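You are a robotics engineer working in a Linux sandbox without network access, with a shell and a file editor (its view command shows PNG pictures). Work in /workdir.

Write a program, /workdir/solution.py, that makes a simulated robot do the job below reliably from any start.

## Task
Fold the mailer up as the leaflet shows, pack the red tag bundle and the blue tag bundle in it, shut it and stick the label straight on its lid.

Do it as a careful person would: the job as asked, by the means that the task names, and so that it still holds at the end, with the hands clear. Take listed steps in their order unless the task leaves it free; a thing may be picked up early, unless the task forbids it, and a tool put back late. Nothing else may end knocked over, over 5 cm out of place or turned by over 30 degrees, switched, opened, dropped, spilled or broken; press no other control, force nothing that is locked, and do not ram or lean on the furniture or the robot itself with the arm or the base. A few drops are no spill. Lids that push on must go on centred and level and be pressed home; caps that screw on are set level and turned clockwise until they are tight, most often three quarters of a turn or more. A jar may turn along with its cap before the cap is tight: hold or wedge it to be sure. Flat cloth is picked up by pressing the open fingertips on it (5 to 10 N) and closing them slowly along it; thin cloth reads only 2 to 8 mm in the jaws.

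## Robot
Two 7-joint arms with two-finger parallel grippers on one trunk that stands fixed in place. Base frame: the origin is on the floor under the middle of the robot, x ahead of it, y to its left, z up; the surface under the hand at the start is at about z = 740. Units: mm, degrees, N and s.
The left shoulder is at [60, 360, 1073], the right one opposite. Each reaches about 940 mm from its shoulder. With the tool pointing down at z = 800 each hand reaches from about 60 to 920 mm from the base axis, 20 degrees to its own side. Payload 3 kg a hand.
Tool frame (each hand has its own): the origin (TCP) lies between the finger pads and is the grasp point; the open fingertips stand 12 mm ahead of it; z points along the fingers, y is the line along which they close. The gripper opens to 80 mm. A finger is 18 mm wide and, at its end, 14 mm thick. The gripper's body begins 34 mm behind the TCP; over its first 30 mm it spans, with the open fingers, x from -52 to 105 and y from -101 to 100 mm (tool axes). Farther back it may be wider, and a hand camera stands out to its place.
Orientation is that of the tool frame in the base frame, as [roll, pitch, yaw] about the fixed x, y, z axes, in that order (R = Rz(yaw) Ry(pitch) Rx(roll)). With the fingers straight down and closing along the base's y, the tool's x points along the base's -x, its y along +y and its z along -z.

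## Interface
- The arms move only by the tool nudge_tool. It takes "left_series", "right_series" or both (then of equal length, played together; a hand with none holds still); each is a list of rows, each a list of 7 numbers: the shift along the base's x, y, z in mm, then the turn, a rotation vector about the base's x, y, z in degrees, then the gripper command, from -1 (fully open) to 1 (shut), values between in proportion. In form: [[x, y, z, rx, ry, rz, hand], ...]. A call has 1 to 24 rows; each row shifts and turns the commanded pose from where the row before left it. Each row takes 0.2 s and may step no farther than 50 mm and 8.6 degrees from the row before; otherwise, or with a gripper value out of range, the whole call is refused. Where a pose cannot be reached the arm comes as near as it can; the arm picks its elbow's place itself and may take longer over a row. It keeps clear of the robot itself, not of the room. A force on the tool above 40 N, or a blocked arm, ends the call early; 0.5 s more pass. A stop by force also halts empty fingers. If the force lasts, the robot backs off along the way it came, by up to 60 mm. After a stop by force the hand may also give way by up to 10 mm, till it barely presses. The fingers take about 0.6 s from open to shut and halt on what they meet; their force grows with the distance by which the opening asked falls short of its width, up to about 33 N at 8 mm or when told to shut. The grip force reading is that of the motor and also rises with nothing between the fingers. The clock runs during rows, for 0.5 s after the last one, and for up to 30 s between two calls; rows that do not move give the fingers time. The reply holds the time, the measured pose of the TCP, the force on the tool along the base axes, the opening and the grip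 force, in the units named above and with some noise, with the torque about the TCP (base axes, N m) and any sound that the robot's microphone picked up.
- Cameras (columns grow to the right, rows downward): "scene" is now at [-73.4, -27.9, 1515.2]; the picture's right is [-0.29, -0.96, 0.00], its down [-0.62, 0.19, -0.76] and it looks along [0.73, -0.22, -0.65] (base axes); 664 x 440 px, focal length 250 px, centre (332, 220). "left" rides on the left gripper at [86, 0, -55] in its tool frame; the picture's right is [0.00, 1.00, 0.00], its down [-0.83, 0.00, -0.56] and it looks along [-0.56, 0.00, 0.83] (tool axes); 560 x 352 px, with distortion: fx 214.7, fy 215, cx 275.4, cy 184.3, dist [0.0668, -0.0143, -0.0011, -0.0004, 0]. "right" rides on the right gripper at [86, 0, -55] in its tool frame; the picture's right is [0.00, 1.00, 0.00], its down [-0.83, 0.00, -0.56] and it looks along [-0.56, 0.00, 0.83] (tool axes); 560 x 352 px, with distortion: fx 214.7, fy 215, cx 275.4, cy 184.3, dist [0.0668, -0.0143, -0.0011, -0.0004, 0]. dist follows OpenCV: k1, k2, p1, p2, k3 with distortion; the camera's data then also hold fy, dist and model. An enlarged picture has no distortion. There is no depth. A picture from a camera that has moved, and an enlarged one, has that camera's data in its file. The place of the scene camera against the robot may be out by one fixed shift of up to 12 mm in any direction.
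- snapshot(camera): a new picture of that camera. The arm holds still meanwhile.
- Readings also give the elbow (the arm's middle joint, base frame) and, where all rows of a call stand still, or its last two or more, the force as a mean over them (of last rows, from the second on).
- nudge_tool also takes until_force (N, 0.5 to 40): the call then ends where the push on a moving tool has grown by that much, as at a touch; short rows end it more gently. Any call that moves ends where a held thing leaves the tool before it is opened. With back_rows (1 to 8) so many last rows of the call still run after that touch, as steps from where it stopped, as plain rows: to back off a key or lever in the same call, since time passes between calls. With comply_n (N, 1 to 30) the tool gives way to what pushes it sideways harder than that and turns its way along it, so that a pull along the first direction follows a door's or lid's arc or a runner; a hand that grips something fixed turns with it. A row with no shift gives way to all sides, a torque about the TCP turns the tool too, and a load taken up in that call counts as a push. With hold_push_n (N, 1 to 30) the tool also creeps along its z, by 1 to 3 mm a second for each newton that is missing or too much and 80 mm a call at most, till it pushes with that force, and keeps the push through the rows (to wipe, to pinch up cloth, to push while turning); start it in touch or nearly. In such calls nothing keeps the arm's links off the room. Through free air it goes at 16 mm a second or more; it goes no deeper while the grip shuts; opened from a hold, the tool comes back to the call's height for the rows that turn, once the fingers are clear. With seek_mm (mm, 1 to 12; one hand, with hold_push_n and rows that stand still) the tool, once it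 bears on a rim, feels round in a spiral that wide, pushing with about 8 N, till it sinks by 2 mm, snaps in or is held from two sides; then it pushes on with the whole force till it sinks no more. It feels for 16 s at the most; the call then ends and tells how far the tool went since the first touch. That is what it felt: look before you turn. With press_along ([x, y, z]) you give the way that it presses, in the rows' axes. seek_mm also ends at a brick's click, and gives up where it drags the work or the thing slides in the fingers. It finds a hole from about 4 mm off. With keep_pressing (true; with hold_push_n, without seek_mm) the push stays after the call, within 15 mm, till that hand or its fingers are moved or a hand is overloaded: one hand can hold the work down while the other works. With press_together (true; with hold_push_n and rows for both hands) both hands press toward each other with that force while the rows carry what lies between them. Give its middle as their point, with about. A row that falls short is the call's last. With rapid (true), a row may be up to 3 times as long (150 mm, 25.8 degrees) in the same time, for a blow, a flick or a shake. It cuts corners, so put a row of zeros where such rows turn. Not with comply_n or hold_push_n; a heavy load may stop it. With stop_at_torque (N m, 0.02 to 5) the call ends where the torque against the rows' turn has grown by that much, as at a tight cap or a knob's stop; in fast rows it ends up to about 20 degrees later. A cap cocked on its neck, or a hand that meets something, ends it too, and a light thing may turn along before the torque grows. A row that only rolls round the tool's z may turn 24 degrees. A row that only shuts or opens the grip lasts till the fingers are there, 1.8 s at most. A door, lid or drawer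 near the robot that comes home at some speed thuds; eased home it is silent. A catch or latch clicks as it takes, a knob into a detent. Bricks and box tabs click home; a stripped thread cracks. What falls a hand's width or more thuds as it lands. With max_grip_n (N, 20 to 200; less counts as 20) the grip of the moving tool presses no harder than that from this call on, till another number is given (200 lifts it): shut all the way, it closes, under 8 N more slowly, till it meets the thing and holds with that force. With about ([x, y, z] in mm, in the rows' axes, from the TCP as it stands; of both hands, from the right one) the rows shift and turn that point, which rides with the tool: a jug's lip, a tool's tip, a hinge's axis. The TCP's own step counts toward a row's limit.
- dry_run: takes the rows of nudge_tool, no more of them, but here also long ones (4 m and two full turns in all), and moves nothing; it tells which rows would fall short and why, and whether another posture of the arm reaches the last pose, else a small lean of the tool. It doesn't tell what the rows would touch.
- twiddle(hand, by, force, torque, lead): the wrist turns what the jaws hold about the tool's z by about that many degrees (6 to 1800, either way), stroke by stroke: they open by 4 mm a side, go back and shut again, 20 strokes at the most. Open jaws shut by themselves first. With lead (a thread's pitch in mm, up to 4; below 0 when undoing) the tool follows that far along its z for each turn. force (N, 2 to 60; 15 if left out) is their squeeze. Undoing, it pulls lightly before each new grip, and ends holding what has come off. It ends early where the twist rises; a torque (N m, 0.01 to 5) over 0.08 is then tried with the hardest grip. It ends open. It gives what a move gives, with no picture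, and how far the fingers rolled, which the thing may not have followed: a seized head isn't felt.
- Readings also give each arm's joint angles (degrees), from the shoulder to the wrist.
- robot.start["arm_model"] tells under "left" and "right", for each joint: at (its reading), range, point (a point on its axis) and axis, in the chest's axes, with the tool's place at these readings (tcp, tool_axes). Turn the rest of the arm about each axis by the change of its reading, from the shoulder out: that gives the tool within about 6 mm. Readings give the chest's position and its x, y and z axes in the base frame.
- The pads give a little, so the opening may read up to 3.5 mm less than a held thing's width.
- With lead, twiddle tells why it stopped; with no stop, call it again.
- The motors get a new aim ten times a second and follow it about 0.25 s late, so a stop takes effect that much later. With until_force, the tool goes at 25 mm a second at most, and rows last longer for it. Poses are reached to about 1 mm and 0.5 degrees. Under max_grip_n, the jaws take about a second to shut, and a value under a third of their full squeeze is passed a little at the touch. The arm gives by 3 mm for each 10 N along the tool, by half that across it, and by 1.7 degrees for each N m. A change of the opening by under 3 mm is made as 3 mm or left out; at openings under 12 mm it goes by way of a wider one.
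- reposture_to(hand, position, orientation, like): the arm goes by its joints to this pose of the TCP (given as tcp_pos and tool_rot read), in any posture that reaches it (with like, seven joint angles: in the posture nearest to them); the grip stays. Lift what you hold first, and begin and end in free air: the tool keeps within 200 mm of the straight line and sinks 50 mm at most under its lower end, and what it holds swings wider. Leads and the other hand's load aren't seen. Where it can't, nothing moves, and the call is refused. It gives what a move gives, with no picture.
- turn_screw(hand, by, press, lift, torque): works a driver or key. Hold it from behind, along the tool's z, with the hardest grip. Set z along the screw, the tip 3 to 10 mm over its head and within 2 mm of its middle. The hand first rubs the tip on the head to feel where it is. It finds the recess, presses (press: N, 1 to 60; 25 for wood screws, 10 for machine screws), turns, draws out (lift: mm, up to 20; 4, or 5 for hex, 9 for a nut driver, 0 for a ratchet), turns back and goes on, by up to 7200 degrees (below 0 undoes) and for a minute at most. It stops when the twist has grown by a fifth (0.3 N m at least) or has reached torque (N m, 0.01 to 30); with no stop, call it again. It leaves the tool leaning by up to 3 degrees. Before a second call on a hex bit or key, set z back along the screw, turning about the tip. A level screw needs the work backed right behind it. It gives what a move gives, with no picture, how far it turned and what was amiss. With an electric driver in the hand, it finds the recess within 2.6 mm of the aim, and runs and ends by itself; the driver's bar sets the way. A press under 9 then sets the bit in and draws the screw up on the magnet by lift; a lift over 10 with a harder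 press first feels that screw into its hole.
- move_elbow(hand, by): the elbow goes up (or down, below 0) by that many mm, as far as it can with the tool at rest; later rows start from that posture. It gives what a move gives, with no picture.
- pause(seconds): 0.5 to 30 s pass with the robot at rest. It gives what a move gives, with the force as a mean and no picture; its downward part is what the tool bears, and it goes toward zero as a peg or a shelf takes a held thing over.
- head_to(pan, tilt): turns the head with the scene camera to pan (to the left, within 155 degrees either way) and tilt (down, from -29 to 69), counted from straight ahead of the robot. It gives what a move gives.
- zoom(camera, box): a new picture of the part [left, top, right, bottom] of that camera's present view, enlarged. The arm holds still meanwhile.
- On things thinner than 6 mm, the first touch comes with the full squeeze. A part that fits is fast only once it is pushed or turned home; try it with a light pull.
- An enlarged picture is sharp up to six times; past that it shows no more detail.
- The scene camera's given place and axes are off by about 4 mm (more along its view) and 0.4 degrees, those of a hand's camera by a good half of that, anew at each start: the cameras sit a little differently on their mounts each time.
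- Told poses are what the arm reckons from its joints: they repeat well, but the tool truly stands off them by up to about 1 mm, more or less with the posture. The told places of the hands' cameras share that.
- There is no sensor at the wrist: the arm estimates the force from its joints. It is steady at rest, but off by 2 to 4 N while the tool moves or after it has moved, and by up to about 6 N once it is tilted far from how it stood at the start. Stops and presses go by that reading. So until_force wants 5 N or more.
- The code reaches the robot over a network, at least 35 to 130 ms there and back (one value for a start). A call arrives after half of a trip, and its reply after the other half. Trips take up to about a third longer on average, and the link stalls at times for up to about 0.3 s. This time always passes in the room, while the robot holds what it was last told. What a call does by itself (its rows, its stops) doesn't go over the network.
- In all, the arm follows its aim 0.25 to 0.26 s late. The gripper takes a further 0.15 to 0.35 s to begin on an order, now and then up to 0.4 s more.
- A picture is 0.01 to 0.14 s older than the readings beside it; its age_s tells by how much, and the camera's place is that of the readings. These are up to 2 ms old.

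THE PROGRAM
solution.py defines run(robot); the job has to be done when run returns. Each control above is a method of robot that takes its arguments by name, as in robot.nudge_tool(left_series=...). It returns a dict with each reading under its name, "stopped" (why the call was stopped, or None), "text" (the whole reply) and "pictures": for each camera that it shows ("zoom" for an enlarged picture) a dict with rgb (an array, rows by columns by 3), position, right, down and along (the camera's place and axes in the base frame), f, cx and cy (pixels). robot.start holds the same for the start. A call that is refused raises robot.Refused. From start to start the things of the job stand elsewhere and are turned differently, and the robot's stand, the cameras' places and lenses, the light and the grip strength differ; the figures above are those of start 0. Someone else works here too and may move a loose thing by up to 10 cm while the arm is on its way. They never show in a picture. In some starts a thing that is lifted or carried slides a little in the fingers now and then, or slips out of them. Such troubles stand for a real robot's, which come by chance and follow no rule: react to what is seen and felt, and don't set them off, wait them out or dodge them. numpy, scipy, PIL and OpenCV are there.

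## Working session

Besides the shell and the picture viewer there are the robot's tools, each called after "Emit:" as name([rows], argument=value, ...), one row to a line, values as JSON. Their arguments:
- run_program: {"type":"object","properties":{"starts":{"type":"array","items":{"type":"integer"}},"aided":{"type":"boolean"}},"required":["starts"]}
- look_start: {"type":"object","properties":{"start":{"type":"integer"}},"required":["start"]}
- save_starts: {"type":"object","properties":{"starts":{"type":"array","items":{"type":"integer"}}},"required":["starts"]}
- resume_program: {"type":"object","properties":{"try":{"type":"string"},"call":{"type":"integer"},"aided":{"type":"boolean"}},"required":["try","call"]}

Start 0 reads:
time_s: 0.0
left_tcp_pos: [550.8, 332.2, 1081.3]
left_tool_rot: [-180.0, 0.0, -180.0]
left_wrist_force: [0.0, 0.0, 0.0]
left_torque: [0.0, 0.0, 0.0]
left_gripper_width: 80.1
left_gripper_force: 0.1
left_joint angles: [-0.7, -10.0, 3.8, 128.4, 0.7, 61.6, 2.7]
left_elbow: [86.0, 355.0, 1398.0]
right_tcp_pos: [579.7, -156.9, 1011.7]
right_tool_rot: [180.0, 0.0, 180.0]
right_wrist_force: [0.0, 0.0, 0.0]
right_torque: [0.0, 0.0, 0.0]
right_gripper_width: 80.1
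right_gripper_force: 0.1
right_joint angles: [15.9, 5.4, 5.5, 120.9, -0.7, 53.7, 21.8]
right_elbow: [164.9, -322.1, 1380.2]
chest position: [0.0, 0.0, 1073.0]
chest axes: [[1.0, -0.0002, 0.0], [0.0002, 1.0, 0.0], [0.0, 0.0, 1.0]]
head pan, tilt: [-17.1, 40.4]
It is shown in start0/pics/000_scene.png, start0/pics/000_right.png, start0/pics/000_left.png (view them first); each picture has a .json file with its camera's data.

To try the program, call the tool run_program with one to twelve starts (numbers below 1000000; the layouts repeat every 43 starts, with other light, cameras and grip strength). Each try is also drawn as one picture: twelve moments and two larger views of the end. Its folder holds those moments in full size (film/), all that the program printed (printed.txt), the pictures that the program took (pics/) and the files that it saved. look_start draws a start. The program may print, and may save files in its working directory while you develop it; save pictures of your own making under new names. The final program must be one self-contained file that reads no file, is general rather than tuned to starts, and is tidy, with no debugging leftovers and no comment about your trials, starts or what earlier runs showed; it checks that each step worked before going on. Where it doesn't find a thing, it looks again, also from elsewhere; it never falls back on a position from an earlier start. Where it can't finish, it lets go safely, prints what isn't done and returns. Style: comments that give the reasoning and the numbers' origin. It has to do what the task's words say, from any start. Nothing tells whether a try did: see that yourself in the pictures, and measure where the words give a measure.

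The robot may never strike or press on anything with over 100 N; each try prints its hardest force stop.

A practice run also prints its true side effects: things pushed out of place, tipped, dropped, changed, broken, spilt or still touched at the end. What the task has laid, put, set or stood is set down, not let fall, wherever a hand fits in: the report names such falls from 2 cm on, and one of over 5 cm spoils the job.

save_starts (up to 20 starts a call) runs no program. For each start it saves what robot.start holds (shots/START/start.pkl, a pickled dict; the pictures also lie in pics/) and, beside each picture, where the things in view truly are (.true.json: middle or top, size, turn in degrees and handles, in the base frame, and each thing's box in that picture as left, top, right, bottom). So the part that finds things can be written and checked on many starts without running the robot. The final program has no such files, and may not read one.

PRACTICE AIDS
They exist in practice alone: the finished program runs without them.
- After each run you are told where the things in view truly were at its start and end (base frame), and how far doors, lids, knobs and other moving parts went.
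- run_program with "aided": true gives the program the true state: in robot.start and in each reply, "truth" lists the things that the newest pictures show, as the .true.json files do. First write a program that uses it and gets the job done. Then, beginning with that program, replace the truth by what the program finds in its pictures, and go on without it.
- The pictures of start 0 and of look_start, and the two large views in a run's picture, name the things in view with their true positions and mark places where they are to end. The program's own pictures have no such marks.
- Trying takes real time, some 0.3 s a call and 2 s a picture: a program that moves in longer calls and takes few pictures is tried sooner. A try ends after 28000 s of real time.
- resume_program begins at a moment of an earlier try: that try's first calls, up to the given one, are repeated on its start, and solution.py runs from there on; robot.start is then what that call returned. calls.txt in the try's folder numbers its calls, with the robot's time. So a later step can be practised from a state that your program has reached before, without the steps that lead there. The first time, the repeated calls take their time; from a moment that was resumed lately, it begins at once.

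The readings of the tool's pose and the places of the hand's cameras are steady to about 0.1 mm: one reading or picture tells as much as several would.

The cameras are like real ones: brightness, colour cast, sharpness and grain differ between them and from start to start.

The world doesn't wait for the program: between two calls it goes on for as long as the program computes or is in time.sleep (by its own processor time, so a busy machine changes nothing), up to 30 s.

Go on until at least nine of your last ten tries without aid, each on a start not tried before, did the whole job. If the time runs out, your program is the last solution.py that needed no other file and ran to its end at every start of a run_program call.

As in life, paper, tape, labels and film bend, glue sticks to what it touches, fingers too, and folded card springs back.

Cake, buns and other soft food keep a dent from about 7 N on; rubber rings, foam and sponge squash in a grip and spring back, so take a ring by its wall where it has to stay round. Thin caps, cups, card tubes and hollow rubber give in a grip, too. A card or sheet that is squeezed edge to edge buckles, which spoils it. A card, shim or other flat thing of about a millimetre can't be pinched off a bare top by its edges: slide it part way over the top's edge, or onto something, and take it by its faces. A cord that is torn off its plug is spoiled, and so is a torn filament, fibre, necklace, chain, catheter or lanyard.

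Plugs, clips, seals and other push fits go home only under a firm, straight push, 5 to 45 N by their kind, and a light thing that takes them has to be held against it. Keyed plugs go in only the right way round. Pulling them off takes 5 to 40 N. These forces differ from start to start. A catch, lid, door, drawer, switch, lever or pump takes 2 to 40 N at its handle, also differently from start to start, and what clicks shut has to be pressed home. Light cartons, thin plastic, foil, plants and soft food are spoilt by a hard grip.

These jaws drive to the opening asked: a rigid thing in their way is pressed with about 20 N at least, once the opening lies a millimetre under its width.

```bash
cd /workdir; ls -laR . | head -60; cat start0/pics/*.json; nproc; free -g; python3 -V
```

```text
.:
total 16
drwxr-xr-x  4 agent agent 4096 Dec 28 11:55 .
drwxr-xr-x 22 root  root  4096 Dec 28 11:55 ..
drwxr-xr-x  2 agent agent 4096 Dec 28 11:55 pics
drwxr-xr-x  3 agent agent 4096 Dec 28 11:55 start0

./pics:
total 8
drwxr-xr-x 2 agent agent 4096 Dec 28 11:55 .
drwxr-xr-x 4 agent agent 4096 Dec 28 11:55 ..

./start0:
total 12
drwxr-xr-x 3 agent agent 4096 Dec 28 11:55 .
drwxr-xr-x 4 agent agent 4096 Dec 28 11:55 ..
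drwxr-xr-x 2 agent agent 4096 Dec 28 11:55 pics

./start0/pics:
total 1004
drwxr-xr-x 2 agent agent   4096 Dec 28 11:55 .
drwxr-xr-x 3 agent agent   4096 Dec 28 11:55 ..
-rw-r--r-- 1 agent agent    275 Jan  1  1970 000_left.json
-rw-r--r-- 1 agent agent 286662 Jan  1  1970 000_left.png
-rw-r--r-- 1 agent agent    276 Jan  1  1970 000_right.json
-rw-r--r-- 1 agent agent 317283 Jan  1  1970 000_right.png
-rw-r--r-- 1 agent agent    196 Jan  1  1970 000_scene.json
-rw-r--r-- 1 agent agent 400092 Jan  1  1970 000_scene.png
{"position": [464.9, 330.8, 1134.0], "right": [0.0002, 1.0, -0.0001], "down": [0.8267, -0.0001, 0.5626], "along": [0.5626, -0.0003, -0.8267], "f": 214.7, "cx": 275.4, "cy": 184.3, "fy": 215.0, "dist": [0.0668, -0.0143, -0.0011, -0.0004, 0], "model": "radial", "age_s": 0.026}{"position": [495.2, -157.6, 1066.4], "right": [-0.0002, 1.0, -0.0008], "down": [0.8261, 0.0007, 0.5635], "along": [0.5635, -0.0006, -0.8261], "f": 214.7, "cx": 275.4, "cy": 184.3, "fy": 215.0, "dist": [0.0668, -0.0143, -0.0011, -0.0004, 0], "model": "radial", "age_s": 0.045}{"position": [-73.4, -27.9, 1515.2], "right": [-0.2947, -0.9556, 0.0], "down": [-0.6188, 0.1908, -0.762], "along": [0.7282, -0.2245, -0.6476], "f": 250.0, "cx": 332.0, "cy": 220.0, "age_s": 0.023}2
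               total        used        free      shared  buff/cache   available
Mem:               3           0           3           0           0           3
Swap:              0           0           0
Python 3.13.15
```

View /workdir/start0/pics/000_scene.png

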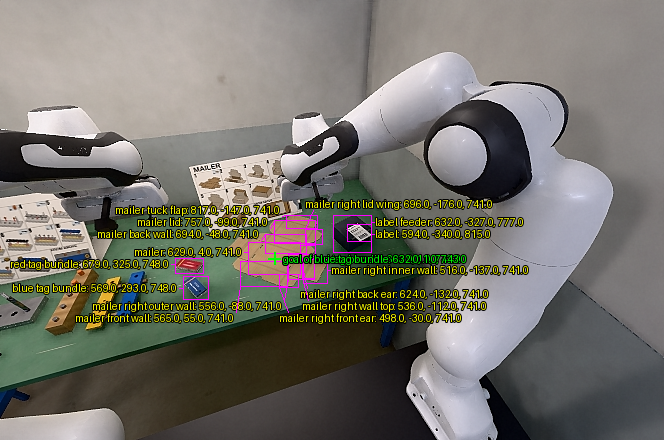

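View /workdir/start0/pics/000_right.png

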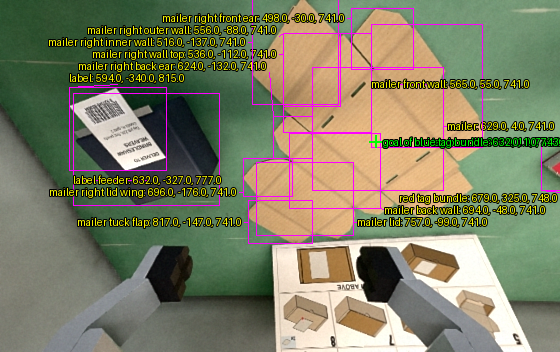

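View /workdir/start0/pics/000_left.png

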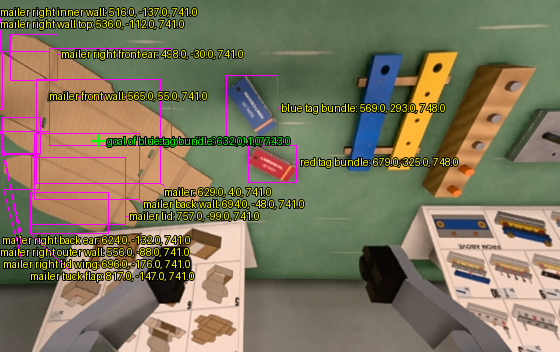

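Emit:
save_starts(starts=[0,1,2,3,4,5,6,7,8,9,10,11,12,13,14,15,16,17,18,19])

```text
shots/0: start.pkl, pics/000_scene.true.json, pics/000_right.true.json, pics/000_left.true.json
shots/1: start.pkl, pics/000_scene.true.json, pics/000_right.true.json, pics/000_left.true.json
shots/2: start.pkl, pics/000_scene.true.json, pics/000_right.true.json, pics/000_left.true.json
shots/3: start.pkl, pics/000_scene.true.json, pics/000_right.true.json, pics/000_left.true.json
shots/4: start.pkl, pics/000_scene.true.json, pics/000_right.true.json, pics/000_left.true.json
shots/5: start.pkl, pics/000_scene.true.json, pics/000_right.true.json, pics/000_left.true.json
shots/6: start.pkl, pics/000_scene.true.json, pics/000_right.true.json, pics/000_left.true.json
shots/7: start.pkl, pics/000_scene.true.json, pics/000_right.true.json, pics/000_left.true.json
shots/8: start.pkl, pics/000_scene.true.json, pics/000_right.true.json, pics/000_left.true.json
shots/9: start.pkl, pics/000_scene.true.json, pics/000_right.true.json, pics/000_left.true.json
shots/10: start.pkl, pics/000_scene.true.json, pics/000_right.true.json, pics/000_left.true.json
shots/11: start.pkl, pics/000_scene.true.json, pics/000_right.true.json, pics/000_left.true.json
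shots/12: start.pkl, pics/000_scene.true.json, pics/000_right.true.json, pics/000_left.true.json
shots/13: start.pkl, pics/000_scene.true.json, pics/000_right.true.json, pics/000_left.true.json
shots/14: start.pkl, pics/000_scene.true.json, pics/000_right.true.json, pics/000_left.true.json
shots/15: start.pkl, pics/000_scene.true.json, pics/000_right.true.json, pics/000_left.true.json
shots/16: start.pkl, pics/000_scene.true.json, pics/000_right.true.json, pics/000_left.true.json
shots/17: start.pkl, pics/000_scene.true.json, pics/000_right.true.json, pics/000_left.true.json
shots/18: start.pkl, pics/000_scene.true.json, pics/000_right.true.json, pics/000_left.true.json
shots/19: start.pkl, pics/000_scene.true.json, pics/000_right.true.json, pics/000_left.true.json
```

Emit:
look_start(start=1)

```text
time_s: 0.0
left_tcp_pos: [407.0, 54.9, 1048.2]
left_tool_rot: [-180.0, 0.0, 180.0]
left_wrist_force: [0.0, 0.0, 0.0]
left_torque: [0.0, 0.0, 0.0]
left_gripper_width: 79.9
left_gripper_force: 0.1
left_joint angles: [35.2, -13.2, 5.9, 136.8, 1.6, 56.3, 40.0]
left_elbow: [61.0, 349.0, 1398.9]
right_tcp_pos: [529.3, -328.8, 1011.7]
right_tool_rot: [-179.9, 0.0, -179.7]
right_wrist_force: [0.0, 0.0, 0.0]
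right_torque: [0.0, 0.0, 0.0]
right_gripper_width: 79.9
right_gripper_force: 0.1
right_joint angles: [-0.7, -8.9, 4.5, 138.1, 0.8, 50.7, 2.9]
right_elbow: [92.9, -354.0, 1397.9]
chest position: [0.1, 0.1, 1073.0]
chest axes: [[1.0, -0.0002, 0.0], [0.0002, 1.0, 0.0], [0.0, 0.0, 1.0]]
head pan, tilt: [-13.4, 46.0]
pictures: runs/002_start1/pics/000_scene.png, runs/002_start1/pics/000_right.png, runs/002_start1/pics/000_left.png
```

```bash
cd /workdir; ls shots/0 shots/0/pics runs/*; python3 -c "
import json,pickle
for c in ['scene','right','left']:
    d=json.load(open(f'shots/0/pics/000_{c}.true.json'))
    print(c, type(d))
    if isinstance(d,dict):
        for k,v in d.items():
            if isinstance(v,list):
                for x in v: print('  ',x)
            else: print(k,v)
    else:
        for x in d: print('  ',x)
s=pickle.load(open('shots/0/start.pkl','rb'))
for k,v in s.items():
    if k!='pictures': print(k,v)
print({k:(v if k!='rgb' else v.shape) for k,v in s['pictures']['left'].items()})
"
```

```text
runs/002_start1:
pics

shots/0:
pics
start.pkl

shots/0/pics:
000_left.json
000_left.png
000_left.true.json
000_right.json
000_right.png
000_right.true.json
000_scene.json
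000_scene.png
000_scene.true.json
scene <class 'dict'>
time_s 0.0
   {'name': 'mailer', 'centre': [629.0, 4.0, 741.0], 'size': [176.0, 108.0, 3.0], 'yaw': -129.0, 'tilt': 0, 'foot_top_z': [740.0, 743.0], 'box': [248, 242, 300, 274]}
   {'name': 'red tag bundle', 'centre': [679.0, 325.0, 748.0], 'size': [92.0, 39.0, 17.0], 'yaw': 60.0, 'tilt': 0, 'foot_top_z': [740.0, 757.0], 'box': [175, 258, 203, 273]}
   {'name': 'mailer inside', 'top': [632.0, 1.0, 743.0], 'size': [132.0, 81.0], 'yaw': -129.0}
   {'name': 'blue tag bundle', 'centre': [569.0, 293.0, 748.0], 'size': [92.0, 39.0, 17.0], 'yaw': 33.0, 'tilt': 0, 'foot_top_z': [740.0, 757.0], 'box': [183, 276, 208, 299]}
   {'name': 'label', 'centre': [594.0, -340.0, 815.0], 'size': [60.0, 85.0, 0.0], 'yaw': -71.0, 'tilt': 0, 'foot_top_z': [814.0, 816.0], 'box': [347, 224, 371, 241]}
   {'name': 'mailer right back ear', 'centre': [624.0, -132.0, 741.0], 'handles': [[610.0, -144.0, 741.0]], 'moves': 'turns', 'axis': [-0.78, 0.63, 0.0], 'pivot': [641.0, -115.0, 741.0], 'now': 0.0, 'shut_open': [90.0, 0.0], 'box': [300, 245, 315, 256]}
   {'name': 'mailer right wall top', 'centre': [536.0, -112.0, 741.0], 'moves': 'turns', 'axis': [-0.78, 0.63, 0.0], 'pivot': [538.0, -110.0, 741.0], 'now': 0.0, 'shut_open': [90.0, 0.0], 'box': [302, 258, 314, 278]}
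   {'name': 'mailer right inner wall', 'centre': [516.0, -137.0, 741.0], 'handles': [[504.0, -153.0, 741.0]], 'moves': 'turns', 'axis': [-0.78, 0.63, 0.0], 'pivot': [534.0, -115.0, 741.0], 'now': 0.0, 'shut_open': [90.0, 0.0], 'box': [303, 259, 327, 283]}
   {'name': 'mailer right outer wall', 'centre': [556.0, -88.0, 741.0], 'moves': 'turns', 'axis': [-0.78, 0.63, 0.0], 'pivot': [574.0, -65.0, 741.0], 'now': -0.0, 'shut_open': [90.0, 0.0], 'box': [288, 254, 314, 279]}
   {'name': 'label feeder', 'centre': [632.0, -327.0, 777.0], 'size': [120.0, 118.0, 75.0], 'yaw': -71.0, 'tilt': 0, 'foot_top_z': [740.0, 815.0], 'box': [333, 215, 371, 252]}
   {'name': 'mailer right lid wing', 'centre': [696.0, -176.0, 741.0], 'handles': [[692.0, -198.0, 741.0]], 'moves': 'turns', 'axis': [-0.78, 0.63, 0.0], 'pivot': [707.0, -158.0, 741.0], 'now': 0.0, 'shut_open': [90.0, 0.0], 'box': [305, 229, 322, 244]}
   {'name': 'mailer right front ear', 'centre': [498.0, -30.0, 741.0], 'handles': [[489.0, -47.0, 741.0]], 'moves': 'turns', 'axis': [-0.78, 0.63, 0.0], 'pivot': [511.0, -10.0, 741.0], 'now': -0.0, 'shut_open': [90.0, 0.0], 'box': [279, 274, 298, 287]}
   {'name': 'mailer back wall', 'centre': [694.0, -48.0, 741.0], 'moves': 'turns', 'axis': [-0.63, -0.78, 0.0], 'pivot': [671.0, -30.0, 741.0], 'now': -0.0, 'shut_open': [90.0, 0.0], 'box': [265, 234, 306, 253]}
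   {'name': 'mailer lid', 'centre': [757.0, -99.0, 741.0], 'moves': 'turns', 'axis': [-0.63, -0.78, 0.0], 'pivot': [716.0, -66.0, 741.0], 'now': -0.0, 'shut_open': [90.0, 0.0], 'box': [274, 220, 315, 243]}
   {'name': 'mailer front wall', 'centre': [565.0, 55.0, 741.0], 'moves': 'turns', 'axis': [0.63, 0.78, 0.0], 'pivot': [587.0, 37.0, 741.0], 'now': 0.0, 'shut_open': [90.0, 0.0], 'box': [240, 261, 287, 286]}
   {'name': 'mailer tuck flap', 'centre': [817.0, -147.0, 741.0], 'handles': [[830.0, -158.0, 741.0]], 'moves': 'turns', 'axis': [-0.63, -0.78, 0.0], 'pivot': [797.0, -132.0, 741.0], 'now': -0.0, 'shut_open': [90.0, 0.0], 'box': [286, 215, 317, 228]}
right <class 'dict'>
time_s 0.0
   {'name': 'mailer', 'centre': [629.0, 4.0, 741.0], 'size': [176.0, 108.0, 3.0], 'yaw': -129.0, 'tilt': 0, 'foot_top_z': [740.0, 743.0], 'box': [312, 67, 443, 190]}
   {'name': 'red tag bundle', 'centre': [679.0, 325.0, 748.0], 'size': [92.0, 39.0, 17.0], 'yaw': 60.0, 'tilt': 0, 'foot_top_z': [740.0, 757.0], 'box': [541, 143, 579, 190]}
   {'name': 'mailer inside', 'top': [632.0, 1.0, 743.0], 'size': [132.0, 81.0], 'yaw': -129.0}
   {'name': 'blue tag bundle', 'centre': [569.0, 293.0, 748.0], 'size': [92.0, 39.0, 17.0], 'yaw': 33.0, 'tilt': 0, 'foot_top_z': [740.0, 757.0]}
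   {'name': 'label', 'centre': [594.0, -340.0, 815.0], 'size': [60.0, 85.0, 0.0], 'yaw': -71.0, 'tilt': 0, 'foot_top_z': [814.0, 816.0], 'box': [69, 87, 166, 170]}
   {'name': 'mailer right back ear', 'centre': [624.0, -132.0, 741.0], 'handles': [[610.0, -144.0, 741.0]], 'moves': 'turns', 'axis': [-0.78, 0.63, 0.0], 'pivot': [641.0, -115.0, 741.0], 'now': 0.0, 'shut_open': [90.0, 0.0], 'box': [273, 116, 312, 158]}
   {'name': 'mailer right wall top', 'centre': [536.0, -112.0, 741.0], 'moves': 'turns', 'axis': [-0.78, 0.63, 0.0], 'pivot': [538.0, -110.0, 741.0], 'now': 0.0, 'shut_open': [90.0, 0.0], 'box': [283, 33, 340, 106]}
   {'name': 'mailer right inner wall', 'centre': [516.0, -137.0, 741.0], 'handles': [[504.0, -153.0, 741.0]], 'moves': 'turns', 'axis': [-0.78, 0.63, 0.0], 'pivot': [534.0, -115.0, 741.0], 'now': 0.0, 'shut_open': [90.0, 0.0], 'box': [252, -1, 338, 104]}
   {'name': 'mailer right outer wall', 'centre': [556.0, -88.0, 741.0], 'moves': 'turns', 'axis': [-0.78, 0.63, 0.0], 'pivot': [574.0, -65.0, 741.0], 'now': -0.0, 'shut_open': [90.0, 0.0], 'box': [283, 33, 371, 132]}
   {'name': 'label feeder', 'centre': [632.0, -327.0, 777.0], 'size': [120.0, 118.0, 75.0], 'yaw': -71.0, 'tilt': 0, 'foot_top_z': [740.0, 815.0], 'box': [73, 93, 219, 205]}
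   {'name': 'mailer right lid wing', 'centre': [696.0, -176.0, 741.0], 'handles': [[692.0, -198.0, 741.0]], 'moves': 'turns', 'axis': [-0.78, 0.63, 0.0], 'pivot': [707.0, -158.0, 741.0], 'now': 0.0, 'shut_open': [90.0, 0.0], 'box': [243, 158, 292, 196]}
   {'name': 'mailer right front ear', 'centre': [498.0, -30.0, 741.0], 'handles': [[489.0, -47.0, 741.0]], 'moves': 'turns', 'axis': [-0.78, 0.63, 0.0], 'pivot': [511.0, -10.0, 741.0], 'now': -0.0, 'shut_open': [90.0, 0.0], 'box': [351, 8, 413, 69]}
   {'name': 'mailer back wall', 'centre': [694.0, -48.0, 741.0], 'moves': 'turns', 'axis': [-0.63, -0.78, 0.0], 'pivot': [671.0, -30.0, 741.0], 'now': -0.0, 'shut_open': [90.0, 0.0], 'box': [289, 133, 380, 208]}
   {'name': 'mailer lid', 'centre': [757.0, -99.0, 741.0], 'moves': 'turns', 'axis': [-0.63, -0.78, 0.0], 'pivot': [716.0, -66.0, 741.0], 'now': -0.0, 'shut_open': [90.0, 0.0], 'box': [256, 162, 353, 235]}
   {'name': 'mailer front wall', 'centre': [565.0, 55.0, 741.0], 'moves': 'turns', 'axis': [0.63, 0.78, 0.0], 'pivot': [587.0, 37.0, 741.0], 'now': 0.0, 'shut_open': [90.0, 0.0], 'box': [371, 24, 482, 147]}
   {'name': 'mailer tuck flap', 'centre': [817.0, -147.0, 741.0], 'handles': [[830.0, -158.0, 741.0]], 'moves': 'turns', 'axis': [-0.63, -0.78, 0.0], 'pivot': [797.0, -132.0, 741.0], 'now': -0.0, 'shut_open': [90.0, 0.0], 'box': [248, 200, 312, 243]}
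left <class 'dict'>
time_s 0.0
   {'name': 'mailer', 'centre': [629.0, 4.0, 741.0], 'size': [176.0, 108.0, 3.0], 'yaw': -129.0, 'tilt': 0, 'foot_top_z': [740.0, 743.0], 'box': [36, 79, 160, 183]}
   {'name': 'red tag bundle', 'centre': [679.0, 325.0, 748.0], 'size': [92.0, 39.0, 17.0], 'yaw': 60.0, 'tilt': 0, 'foot_top_z': [740.0, 757.0], 'box': [248, 145, 296, 182]}
   {'name': 'mailer inside', 'top': [632.0, 1.0, 743.0], 'size': [132.0, 81.0], 'yaw': -129.0}
   {'name': 'blue tag bundle', 'centre': [569.0, 293.0, 748.0], 'size': [92.0, 39.0, 17.0], 'yaw': 33.0, 'tilt': 0, 'foot_top_z': [740.0, 757.0], 'box': [226, 75, 277, 137]}
   {'name': 'label', 'centre': [594.0, -340.0, 815.0], 'size': [60.0, 85.0, 0.0], 'yaw': -71.0, 'tilt': 0, 'foot_top_z': [814.0, 816.0]}
   {'name': 'mailer right back ear', 'centre': [624.0, -132.0, 741.0], 'handles': [[610.0, -144.0, 741.0]], 'moves': 'turns', 'axis': [-0.78, 0.63, 0.0], 'pivot': [641.0, -115.0, 741.0], 'now': 0.0, 'shut_open': [90.0, 0.0], 'box': [2, 117, 40, 153]}
   {'name': 'mailer right wall top', 'centre': [536.0, -112.0, 741.0], 'moves': 'turns', 'axis': [-0.78, 0.63, 0.0], 'pivot': [538.0, -110.0, 741.0], 'now': 0.0, 'shut_open': [90.0, 0.0], 'box': [-11, 51, 2, 109]}
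   {'name': 'mailer right inner wall', 'centre': [516.0, -137.0, 741.0], 'handles': [[504.0, -153.0, 741.0]], 'moves': 'turns', 'axis': [-0.78, 0.63, 0.0], 'pivot': [534.0, -115.0, 741.0], 'now': 0.0, 'shut_open': [90.0, 0.0], 'box': [-31, 36, -2, 106]}
   {'name': 'mailer right outer wall', 'centre': [556.0, -88.0, 741.0], 'moves': 'turns', 'axis': [-0.78, 0.63, 0.0], 'pivot': [574.0, -65.0, 741.0], 'now': -0.0, 'shut_open': [90.0, 0.0], 'box': [-6, 51, 49, 131]}
   {'name': 'label feeder', 'centre': [632.0, -327.0, 777.0], 'size': [120.0, 118.0, 75.0], 'yaw': -71.0, 'tilt': 0, 'foot_top_z': [740.0, 815.0]}
   {'name': 'mailer right lid wing', 'centre': [696.0, -176.0, 741.0], 'handles': [[692.0, -198.0, 741.0]], 'moves': 'turns', 'axis': [-0.78, 0.63, 0.0], 'pivot': [707.0, -158.0, 741.0], 'now': 0.0, 'shut_open': [90.0, 0.0], 'box': [3, 154, 39, 189]}
   {'name': 'mailer right front ear', 'centre': [498.0, -30.0, 741.0], 'handles': [[489.0, -47.0, 741.0]], 'moves': 'turns', 'axis': [-0.78, 0.63, 0.0], 'pivot': [511.0, -10.0, 741.0], 'now': -0.0, 'shut_open': [90.0, 0.0], 'box': [10, 34, 57, 80]}
   {'name': 'mailer back wall', 'centre': [694.0, -48.0, 741.0], 'moves': 'turns', 'axis': [-0.63, -0.78, 0.0], 'pivot': [671.0, -30.0, 741.0], 'now': -0.0, 'shut_open': [90.0, 0.0], 'box': [34, 133, 139, 199]}
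   {'name': 'mailer lid', 'centre': [757.0, -99.0, 741.0], 'moves': 'turns', 'axis': [-0.63, -0.78, 0.0], 'pivot': [716.0, -66.0, 741.0], 'now': -0.0, 'shut_open': [90.0, 0.0], 'box': [31, 157, 125, 224]}
   {'name': 'mailer front wall', 'centre': [565.0, 55.0, 741.0], 'moves': 'turns', 'axis': [0.63, 0.78, 0.0], 'pivot': [587.0, 37.0, 741.0], 'now': 0.0, 'shut_open': [90.0, 0.0], 'box': [49, 48, 171, 145]}
   {'name': 'mailer tuck flap', 'centre': [817.0, -147.0, 741.0], 'handles': [[830.0, -158.0, 741.0]], 'moves': 'turns', 'axis': [-0.63, -0.78, 0.0], 'pivot': [797.0, -132.0, 741.0], 'now': -0.0, 'shut_open': [90.0, 0.0], 'box': [30, 192, 108, 233]}
stopped None
text time_s: 0.0
left_tcp_pos: [550.8, 332.2, 1081.3]
left_tool_rot: [-180.0, 0.0, -180.0]
left_wrist_force: [0.0, 0.0, 0.0]
left_torque: [0.0, 0.0, 0.0]
left_gripper_width: 80.1
left_gripper_force: 0.1
left_joint angles: [-0.7, -10.0, 3.8, 128.4, 0.7, 61.6, 2.7]
left_elbow: [86.0, 355.0, 1398.0]
right_tcp_pos: [579.7, -156.9, 1011.7]
right_tool_rot: [180.0, 0.0, 180.0]
right_wrist_force: [0.0, 0.0, 0.0]
right_torque: [0.0, 0.0, 0.0]
right_gripper_width: 80.1
right_gripper_force: 0.1
right_joint angles: [15.9, 5.4, 5.5, 120.9, -0.7, 53.7, 21.8]
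right_elbow: [164.9, -322.1, 1380.2]
chest position: [0.0, 0.0, 1073.0]
chest axes: [[1.0, -0.0002, 0.0], [0.0002, 1.0, 0.0], [0.0, 0.0, 1.0]]
head pan, tilt: [-17.1, 40.4]
time_s 0.0
left_tcp_pos [550.8, 332.2, 1081.3]
left_tool_rot [-180.0, 0.0, -180.0]
left_wrist_force [0.0, 0.0, 0.0]
left_torque [0.0, 0.0, 0.0]
left_gripper_width 80.1
left_gripper_force 0.1
left_joint angles [-0.7, -10.0, 3.8, 128.4, 0.7, 61.6, 2.7]
left_elbow [86.0, 355.0, 1398.0]
right_tcp_pos [579.7, -156.9, 1011.7]
right_tool_rot [180.0, 0.0, 180.0]
right_wrist_force [0.0, 0.0, 0.0]
right_torque [0.0, 0.0, 0.0]
right_gripper_width 80.1
right_gripper_force 0.1
right_joint angles [15.9, 5.4, 5.5, 120.9, -0.7, 53.7, 21.8]
right_elbow [164.9, -322.1, 1380.2]
chest position [0.0, 0.0, 1073.0]
chest axes [[1.0, -0.0002, 0.0], [0.0002, 1.0, 0.0], [0.0, 0.0, 1.0]]
head pan, tilt [-17.1, 40.4]
arm_model {'left': {'at': [-0.71, -9.99, 3.78, 128.38, 0.74, 61.64, 2.66], 'range': [[-164.0, 164.0], [-99.0, 99.0], [-164.0, 164.0], [6.0, 174.0], [-164.0, 164.0], [-33.0, 179.0], [-209.0, 119.0]], 'point': [[60.0, 360.0, 0.0], [60.0, 360.0, 0.0], [5.2, 359.3, 311.2], [86.3, 354.9, 325.5], [462.9, 336.3, 215.4], [462.9, 336.3, 215.4], [550.7, 332.2, 108.3]], 'axis': [[0.0, 0.0, -1.0], [-0.0124, 0.9999, 0.0], [0.1735, 0.0021, -0.9848], [0.0526, 0.9986, 0.0114], [-0.8786, 0.0408, 0.4757], [0.0465, 0.9989, 0.0001], [0.0007, -0.0001, 1.0]], 'slides': [False, False, False, False, False, False, False], 'tcp': [550.6, 332.3, 8.3], 'tool_axes': [[-1.0, 0.0001, 0.0007], [0.0001, 1.0, 0.0001], [-0.0007, 0.0001, -1.0]]}, 'right': {'at': [15.94, 5.39, 5.53, 120.94, -0.67, 53.68, 21.81], 'range': [[-164.0, 164.0], [-99.0, 99.0], [-164.0, 164.0], [6.0, 174.0], [-164.0, 164.0], [-33.0, 179.0], [-209.0, 119.0]], 'point': [[60.0, -360.0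, 0.0], [60.0, -360.0, 0.0], [88.6, -351.8, 314.6], [165.0, -321.8, 306.9], [498.0, -189.4, 146.0], [498.0, -189.4, 146.0], [579.7, -156.7, 39.0]], 'axis': [[0.0, 0.0, 1.0], [-0.2746, 0.9616, 0.0], [0.0904, 0.0258, 0.9956], [-0.3655, 0.9308, 0.0091], [0.7481, 0.2996, -0.5921], [-0.372, 0.9283, -0.0004], [0.0003, -0.0002, -1.0]], 'slides': [False, False, False, False, False, False, False], 'tcp': [579.7, -156.8, -61.0], 'tool_axes': [[-1.0, -0.0005, -0.0003], [-0.0005, 1.0, -0.0002], [0.0003, -0.0002, -1.0]]}}
{'position': array([ 464.9,  330.8, 1134. ]), 'right': array([ 2.e-04,  1.e+00, -1.e-04]), 'down': array([ 8.267e-01, -1.000e-04,  5.626e-01]), 'along': array([ 5.626e-01, -3.000e-04, -8.267e-01]), 'f': 214.7, 'cx': 275.4, 'cy': 184.3, 'fy': 215.0, 'dist': array([ 0.0668, -0.0143, -0.0011, -0.0004,  0.    ]), 'model': 'radial', 'age_s': 0.026, 'rgb': (352, 560, 3)}
```

View /workdir/runs/002_start1/pics/000_scene.png

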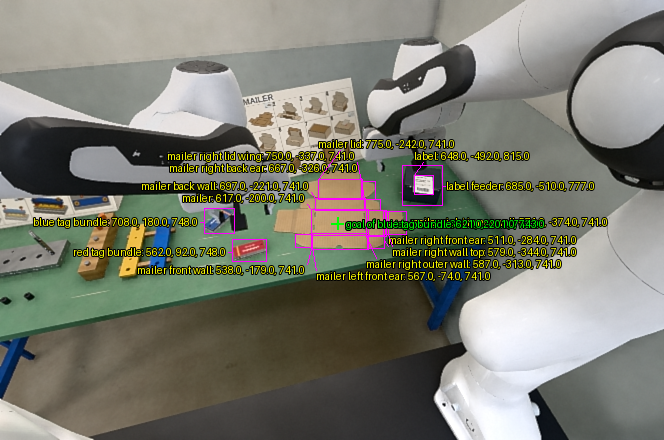

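Emit:
save_starts(starts=[20,21,22,23,24,25,26,27,28,29,30,31,32,33,34,35,36,37,38,39])

```text
shots/20: start.pkl, pics/000_scene.true.json, pics/000_right.true.json, pics/000_left.true.json
shots/21: start.pkl, pics/000_scene.true.json, pics/000_right.true.json, pics/000_left.true.json
shots/22: start.pkl, pics/000_scene.true.json, pics/000_right.true.json, pics/000_left.true.json
shots/23: start.pkl, pics/000_scene.true.json, pics/000_right.true.json, pics/000_left.true.json
shots/24: start.pkl, pics/000_scene.true.json, pics/000_right.true.json, pics/000_left.true.json
shots/25: start.pkl, pics/000_scene.true.json, pics/000_right.true.json, pics/000_left.true.json
shots/26: start.pkl, pics/000_scene.true.json, pics/000_right.true.json, pics/000_left.true.json
shots/27: start.pkl, pics/000_scene.true.json, pics/000_right.true.json, pics/000_left.true.json
shots/28: start.pkl, pics/000_scene.true.json, pics/000_right.true.json, pics/000_left.true.json
shots/29: start.pkl, pics/000_scene.true.json, pics/000_right.true.json, pics/000_left.true.json
shots/30: start.pkl, pics/000_scene.true.json, pics/000_right.true.json, pics/000_left.true.json
shots/31: start.pkl, pics/000_scene.true.json, pics/000_right.true.json, pics/000_left.true.json
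shots/32: start.pkl, pics/000_scene.true.json, pics/000_right.true.json, pics/000_left.true.json
shots/33: start.pkl, pics/000_scene.true.json, pics/000_right.true.json, pics/000_left.true.json
shots/34: start.pkl, pics/000_scene.true.json, pics/000_right.true.json, pics/000_left.true.json
shots/35: start.pkl, pics/000_scene.true.json, pics/000_right.true.json, pics/000_left.true.json
shots/36: start.pkl, pics/000_scene.true.json, pics/000_right.true.json, pics/000_left.true.json
shots/37: start.pkl, pics/000_scene.true.json, pics/000_right.true.json, pics/000_left.true.json
shots/38: start.pkl, pics/000_scene.true.json, pics/000_right.true.json, pics/000_left.true.json
shots/39: start.pkl, pics/000_scene.true.json, pics/000_right.true.json, pics/000_left.true.json
```

Emit:
save_starts(starts=[40,41,42,43,44])

```text
shots/40: start.pkl, pics/000_scene.true.json, pics/000_right.true.json, pics/000_left.true.json
shots/41: start.pkl, pics/000_scene.true.json, pics/000_right.true.json, pics/000_left.true.json
shots/42: start.pkl, pics/000_scene.true.json, pics/000_right.true.json, pics/000_left.true.json
shots/43: start.pkl, pics/000_scene.true.json, pics/000_right.true.json, pics/000_left.true.json
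shots/44: start.pkl, pics/000_scene.true.json, pics/000_right.true.json, pics/000_left.true.json
```

```bash
cd /workdir; cat > tab.py <<'E'
import json,pickle,numpy as np
for s in range(45):
    T={}
    for c in ['scene','right','left']:
        d=json.load(open(f'shots/{s}/pics/000_{c}.true.json'))
        for k,v in d.items():
            if isinstance(v,list):
                for x in v: T[x['name']]=x
    st=pickle.load(open(f'shots/{s}/start.pkl','rb'))
    def f(n):
        x=T.get(n)
        if not x: return '-'
        return '%4d %4d %3d y%4d'%(*x['centre'],x['yaw'])
    print(s,'M',f('mailer'),T['mailer']['size'],'R',f('red tag bundle'),'B',f('blue tag bundle'),'L',f('label'),T.get('label',{}).get('size'),'F',f('label feeder'),T.get('red tag bundle',{}).get('size'), len(T))
    if s==0: names=set(T)
    names|=set(T)
print(names)
E
python3 tab.py
```

```text
0 M  629    4 741 y-129 [176.0, 108.0, 3.0] R  679  325 748 y  60 B  569  293 748 y  33 L  594 -340 815 y -71 [60.0, 85.0, 0.0] F  632 -327 777 y -71 [92.0, 39.0, 17.0] 16
1 M  617 -200 741 y-105 [176.0, 108.0, 3.0] R  562   92 748 y  98 B  708  180 748 y -44 L  648 -492 815 y-115 [60.0, 85.0, 0.0] F  685 -510 777 y-115 [92.0, 39.0, 17.0] 16
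2 M  529  -86 741 y-103 [176.0, 108.0, 3.0] R  472  291 748 y-146 B  621  186 748 y -72 L  677 -467 815 y -72 [60.0, 85.0, 0.0] F - [92.0, 39.0, 17.0] 16
3 M  592  -66 741 y   5 [176.0, 108.0, 3.0] R  485  238 748 y-124 B  722  290 748 y -43 L  659 -448 815 y -98 [60.0, 85.0, 0.0] F  699 -453 777 y -98 [92.0, 39.0, 17.0] 16
4 M  590 -105 741 y -78 [176.0, 108.0, 3.0] R  648  121 748 y 127 B  782  101 748 y -89 L  657 -557 815 y -91 [60.0, 85.0, 0.0] F - [92.0, 39.0, 17.0] 16
5 M  506  -82 741 y -97 [176.0, 108.0, 3.0] R  572  227 748 y -21 B  689  254 748 y-158 L  613 -294 815 y-110 [60.0, 85.0, 0.0] F  651 -307 777 y-110 [92.0, 39.0, 17.0] 16
6 M  514  -87 741 y 114 [176.0, 108.0, 3.0] R  412  217 748 y 177 B  592  102 748 y 129 L  405 -515 815 y -73 [60.0, 85.0, 0.0] F  444 -503 777 y -73 [92.0, 39.0, 17.0] 16
7 M  459 -136 741 y -71 [176.0, 108.0, 3.0] R  502  280 748 y -11 B  687  122 748 y-141 L  555 -459 815 y -71 [60.0, 85.0, 0.0] F  593 -445 777 y -71 [92.0, 39.0, 17.0] 16
8 M  511  -70 741 y -59 [176.0, 108.0, 3.0] R  380  292 748 y 126 B  573  160 748 y-167 L  498 -342 815 y-102 [60.0, 85.0, 0.0] F  538 -351 777 y-102 [92.0, 39.0, 17.0] 16
9 M  561 -145 741 y -88 [176.0, 108.0, 3.0] R  630  182 748 y-117 B  755  134 748 y-159 L  728 -439 815 y-119 [60.0, 85.0, 0.0] F  764 -458 777 y-119 [92.0, 39.0, 17.0] 16
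10 M  591 -193 741 y -83 [176.0, 108.0, 3.0] R  522   95 748 y -54 B  682  113 748 y -79 L  638 -460 815 y-109 [60.0, 85.0, 0.0] F - [92.0, 39.0, 17.0] 16
11 M  531 -202 741 y -71 [176.0, 108.0, 3.0] R  472  177 748 y-171 B  695  124 748 y 130 L  686 -556 815 y -75 [60.0, 85.0, 0.0] F - [92.0, 39.0, 17.0] 16
12 M  640 -126 741 y-131 [176.0, 108.0, 3.0] R  571  217 748 y 125 B  614  116 748 y   2 L  730 -439 815 y -91 [60.0, 85.0, 0.0] F - [92.0, 39.0, 17.0] 16
13 M  601 -265 741 y -90 [176.0, 108.0, 3.0] R  561   92 748 y  62 B  674  244 748 y -38 L  753 -452 815 y-121 [60.0, 85.0, 0.0] F - [92.0, 39.0, 17.0] 16
14 M  596 -138 741 y  43 [176.0, 108.0, 3.0] R  702  124 748 y 107 B  470  174 748 y -55 L  474 -522 815 y -96 [60.0, 85.0, 0.0] F  514 -527 777 y -96 [92.0, 39.0, 17.0] 16
15 M  495 -106 741 y-112 [176.0, 108.0, 3.0] R  471  216 748 y -68 B  621  164 748 y -43 L  668 -434 815 y-115 [60.0, 85.0, 0.0] F - [92.0, 39.0, 17.0] 16
16 M  454 -128 741 y-113 [176.0, 108.0, 3.0] R  639  157 748 y-139 B  460  121 748 y-161 L  579 -456 815 y -55 [60.0, 85.0, 0.0] F  612 -432 777 y -55 [92.0, 39.0, 17.0] 16
17 M  592 -167 741 y-101 [176.0, 108.0, 3.0] R  693  151 748 y  84 B  815   -2 748 y 145 L  795 -522 815 y -74 [60.0, 85.0, 0.0] F - [92.0, 39.0, 17.0] 16
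18 M  502  -82 741 y -65 [176.0, 108.0, 3.0] R  694  129 748 y-178 B  525  309 748 y -39 L  539 -425 815 y -73 [60.0, 85.0, 0.0] F  578 -413 777 y -73 [92.0, 39.0, 17.0] 16
19 M  513 -108 741 y -99 [176.0, 108.0, 3.0] R  701  250 748 y -53 B  696  105 748 y  29 L  675 -418 815 y -94 [60.0, 85.0, 0.0] F  716 -420 777 y -94 [92.0, 39.0, 17.0] 16
20 M  573  -86 741 y  36 [176.0, 108.0, 3.0] R  493  199 748 y  -7 B  580  300 748 y-168 L  637 -421 815 y -64 [60.0, 85.0, 0.0] F - [92.0, 39.0, 17.0] 16
21 M  592  -59 741 y -55 [176.0, 108.0, 3.0] R  517  329 748 y  54 B  534  224 748 y-152 L  560 -412 815 y -80 [60.0, 85.0, 0.0] F  600 -405 777 y -80 [92.0, 39.0, 17.0] 16
22 M  395 -186 741 y -79 [176.0, 108.0, 3.0] R  385  119 748 y-170 B  538  240 748 y-139 L  590 -419 815 y-106 [60.0, 85.0, 0.0] F  629 -430 777 y-106 [92.0, 39.0, 17.0] 16
23 M  581  -50 741 y-130 [176.0, 108.0, 3.0] R  550  184 748 y  43 B  762  236 748 y  78 L  595 -436 815 y -70 [60.0, 85.0, 0.0] F  633 -423 777 y -70 [92.0, 39.0, 17.0] 16
24 M  598 -170 741 y  21 [176.0, 108.0, 3.0] R  581  275 748 y   1 B  615  190 748 y  23 L  559 -483 815 y -64 [60.0, 85.0, 0.0] F  596 -466 777 y -64 [92.0, 39.0, 17.0] 16
25 M  594    1 741 y-111 [176.0, 108.0, 3.0] R  866  290 748 y-177 B  770  162 748 y-175 L  591 -361 815 y-103 [60.0, 85.0, 0.0] F  631 -370 777 y-103 [92.0, 39.0, 17.0] 16
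26 M  698 -137 741 y  88 [176.0, 108.0, 3.0] R  575  274 748 y -75 B  555   92 748 y -35 L  488 -504 815 y-115 [60.0, 85.0, 0.0] F  525 -521 777 y-115 [92.0, 39.0, 17.0] 16
27 M  488 -134 741 y  76 [176.0, 108.0, 3.0] R  499  140 748 y  61 B  663  161 748 y -44 L  439 -499 815 y -62 [60.0, 85.0, 0.0] F  475 -480 777 y -62 [92.0, 39.0, 17.0] 16
28 M  503 -114 741 y-146 [176.0, 108.0, 3.0] R  615  179 748 y 125 B  448  304 748 y 102 L  506 -463 815 y-108 [60.0, 85.0, 0.0] F  545 -475 777 y-108 [92.0, 39.0, 17.0] 16
29 M  576  -16 741 y -60 [176.0, 108.0, 3.0] R  516  302 748 y  23 B  661  292 748 y -96 L  725 -357 815 y -51 [60.0, 85.0, 0.0] F - [92.0, 39.0, 17.0] 16
30 M  413 -104 741 y -43 [176.0, 108.0, 3.0] R  339  216 748 y-159 B  463  331 748 y  -8 L  497 -407 815 y -81 [60.0, 85.0, 0.0] F  537 -401 777 y -81 [92.0, 39.0, 17.0] 16
31 M  608 -138 741 y  46 [176.0, 108.0, 3.0] R  538  344 748 y-116 B  716  241 748 y -28 L  608 -415 815 y-101 [60.0, 85.0, 0.0] F  648 -422 777 y-101 [92.0, 39.0, 17.0] 16
32 M  653  -91 741 y  39 [176.0, 108.0, 3.0] R  558  207 748 y -74 B  763  221 748 y -38 L  772 -404 815 y -94 [60.0, 85.0, 0.0] F - [92.0, 39.0, 17.0] 16
33 M  642   30 741 y 157 [176.0, 108.0, 3.0] R  541  202 748 y-155 B  670  255 748 y  73 L  650 -345 815 y-120 [60.0, 85.0, 0.0] F  685 -365 777 y-120 [92.0, 39.0, 17.0] 16
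34 M  488  -69 741 y -65 [176.0, 108.0, 3.0] R  451  339 748 y  71 B  739  232 748 y  16 L  650 -268 815 y -83 [60.0, 85.0, 0.0] F  690 -263 777 y -83 [92.0, 39.0, 17.0] 16
35 M  684 -133 741 y   6 [176.0, 108.0, 3.0] R  765  275 748 y  85 B  541  167 748 y -75 L  618 -477 815 y -61 [60.0, 85.0, 0.0] F  654 -457 777 y -61 [92.0, 39.0, 17.0] 16
36 M  616 -176 741 y-109 [176.0, 108.0, 3.0] R  648  236 748 y -16 B  697   64 748 y-164 L  563 -539 815 y -69 [60.0, 85.0, 0.0] F  601 -524 777 y -69 [92.0, 39.0, 17.0] 16
37 M  568  -24 741 y-107 [176.0, 108.0, 3.0] R  760  146 748 y-170 B  622  377 748 y-140 L  598 -354 815 y -58 [60.0, 85.0, 0.0] F  632 -332 777 y -58 [92.0, 39.0, 17.0] 16
38 M  437  -99 741 y -55 [176.0, 108.0, 3.0] R  378  174 748 y  42 B  551  240 748 y 172 L  624 -447 815 y-115 [60.0, 85.0, 0.0] F  660 -464 777 y-115 [92.0, 39.0, 17.0] 16
39 M  521 -156 741 y-102 [176.0, 108.0, 3.0] R  504  138 748 y -29 B  681  197 748 y-118 L  515 -558 815 y -86 [60.0, 85.0, 0.0] F  555 -555 777 y -86 [92.0, 39.0, 17.0] 16
40 M  467 -119 741 y -80 [176.0, 108.0, 3.0] R  501  184 748 y -70 B  618  142 748 y 135 L  606 -386 815 y-109 [60.0, 85.0, 0.0] F  645 -400 777 y-109 [92.0, 39.0, 17.0] 16
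41 M  588 -147 741 y 139 [176.0, 108.0, 3.0] R  427  151 748 y -23 B  625  184 748 y -13 L  595 -363 815 y-110 [60.0, 85.0, 0.0] F  633 -377 777 y-110 [92.0, 39.0, 17.0] 16
42 M  466 -177 741 y -30 [176.0, 108.0, 3.0] R  552  198 748 y -15 B  406  190 748 y -63 L  420 -399 815 y-106 [60.0, 85.0, 0.0] F  459 -410 777 y-106 [92.0, 39.0, 17.0] 16
43 M  629    4 741 y-129 [176.0, 108.0, 3.0] R  679  325 748 y  60 B  569  293 748 y  33 L  594 -340 815 y -71 [60.0, 85.0, 0.0] F  632 -327 777 y -71 [92.0, 39.0, 17.0] 16
44 M  617 -200 741 y-105 [176.0, 108.0, 3.0] R  562   92 748 y  98 B  708  180 748 y -44 L  648 -492 815 y-115 [60.0, 85.0, 0.0] F  685 -509 777 y-115 [92.0, 39.0, 17.0] 16
{'mailer left back ear', 'mailer left inner wall', 'red tag bundle', 'mailer back wall', 'mailer left front ear', 'mailer right wall top', 'mailer lid', 'mailer front wall', 'mailer tuck flap', 'label', 'mailer left outer wall', 'head plate', 'mailer', 'mailer right outer wall', 'mailer right front ear', 'mailer right back ear', 'label feeder', 'mailer left wall top', 'mailer leaflet', 'mailer inside', 'blue tag bundle', 'mailer right lid wing', 'plate rest', 'mailer right inner wall', 'stripper plate', 'mailer left lid wing'}
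```

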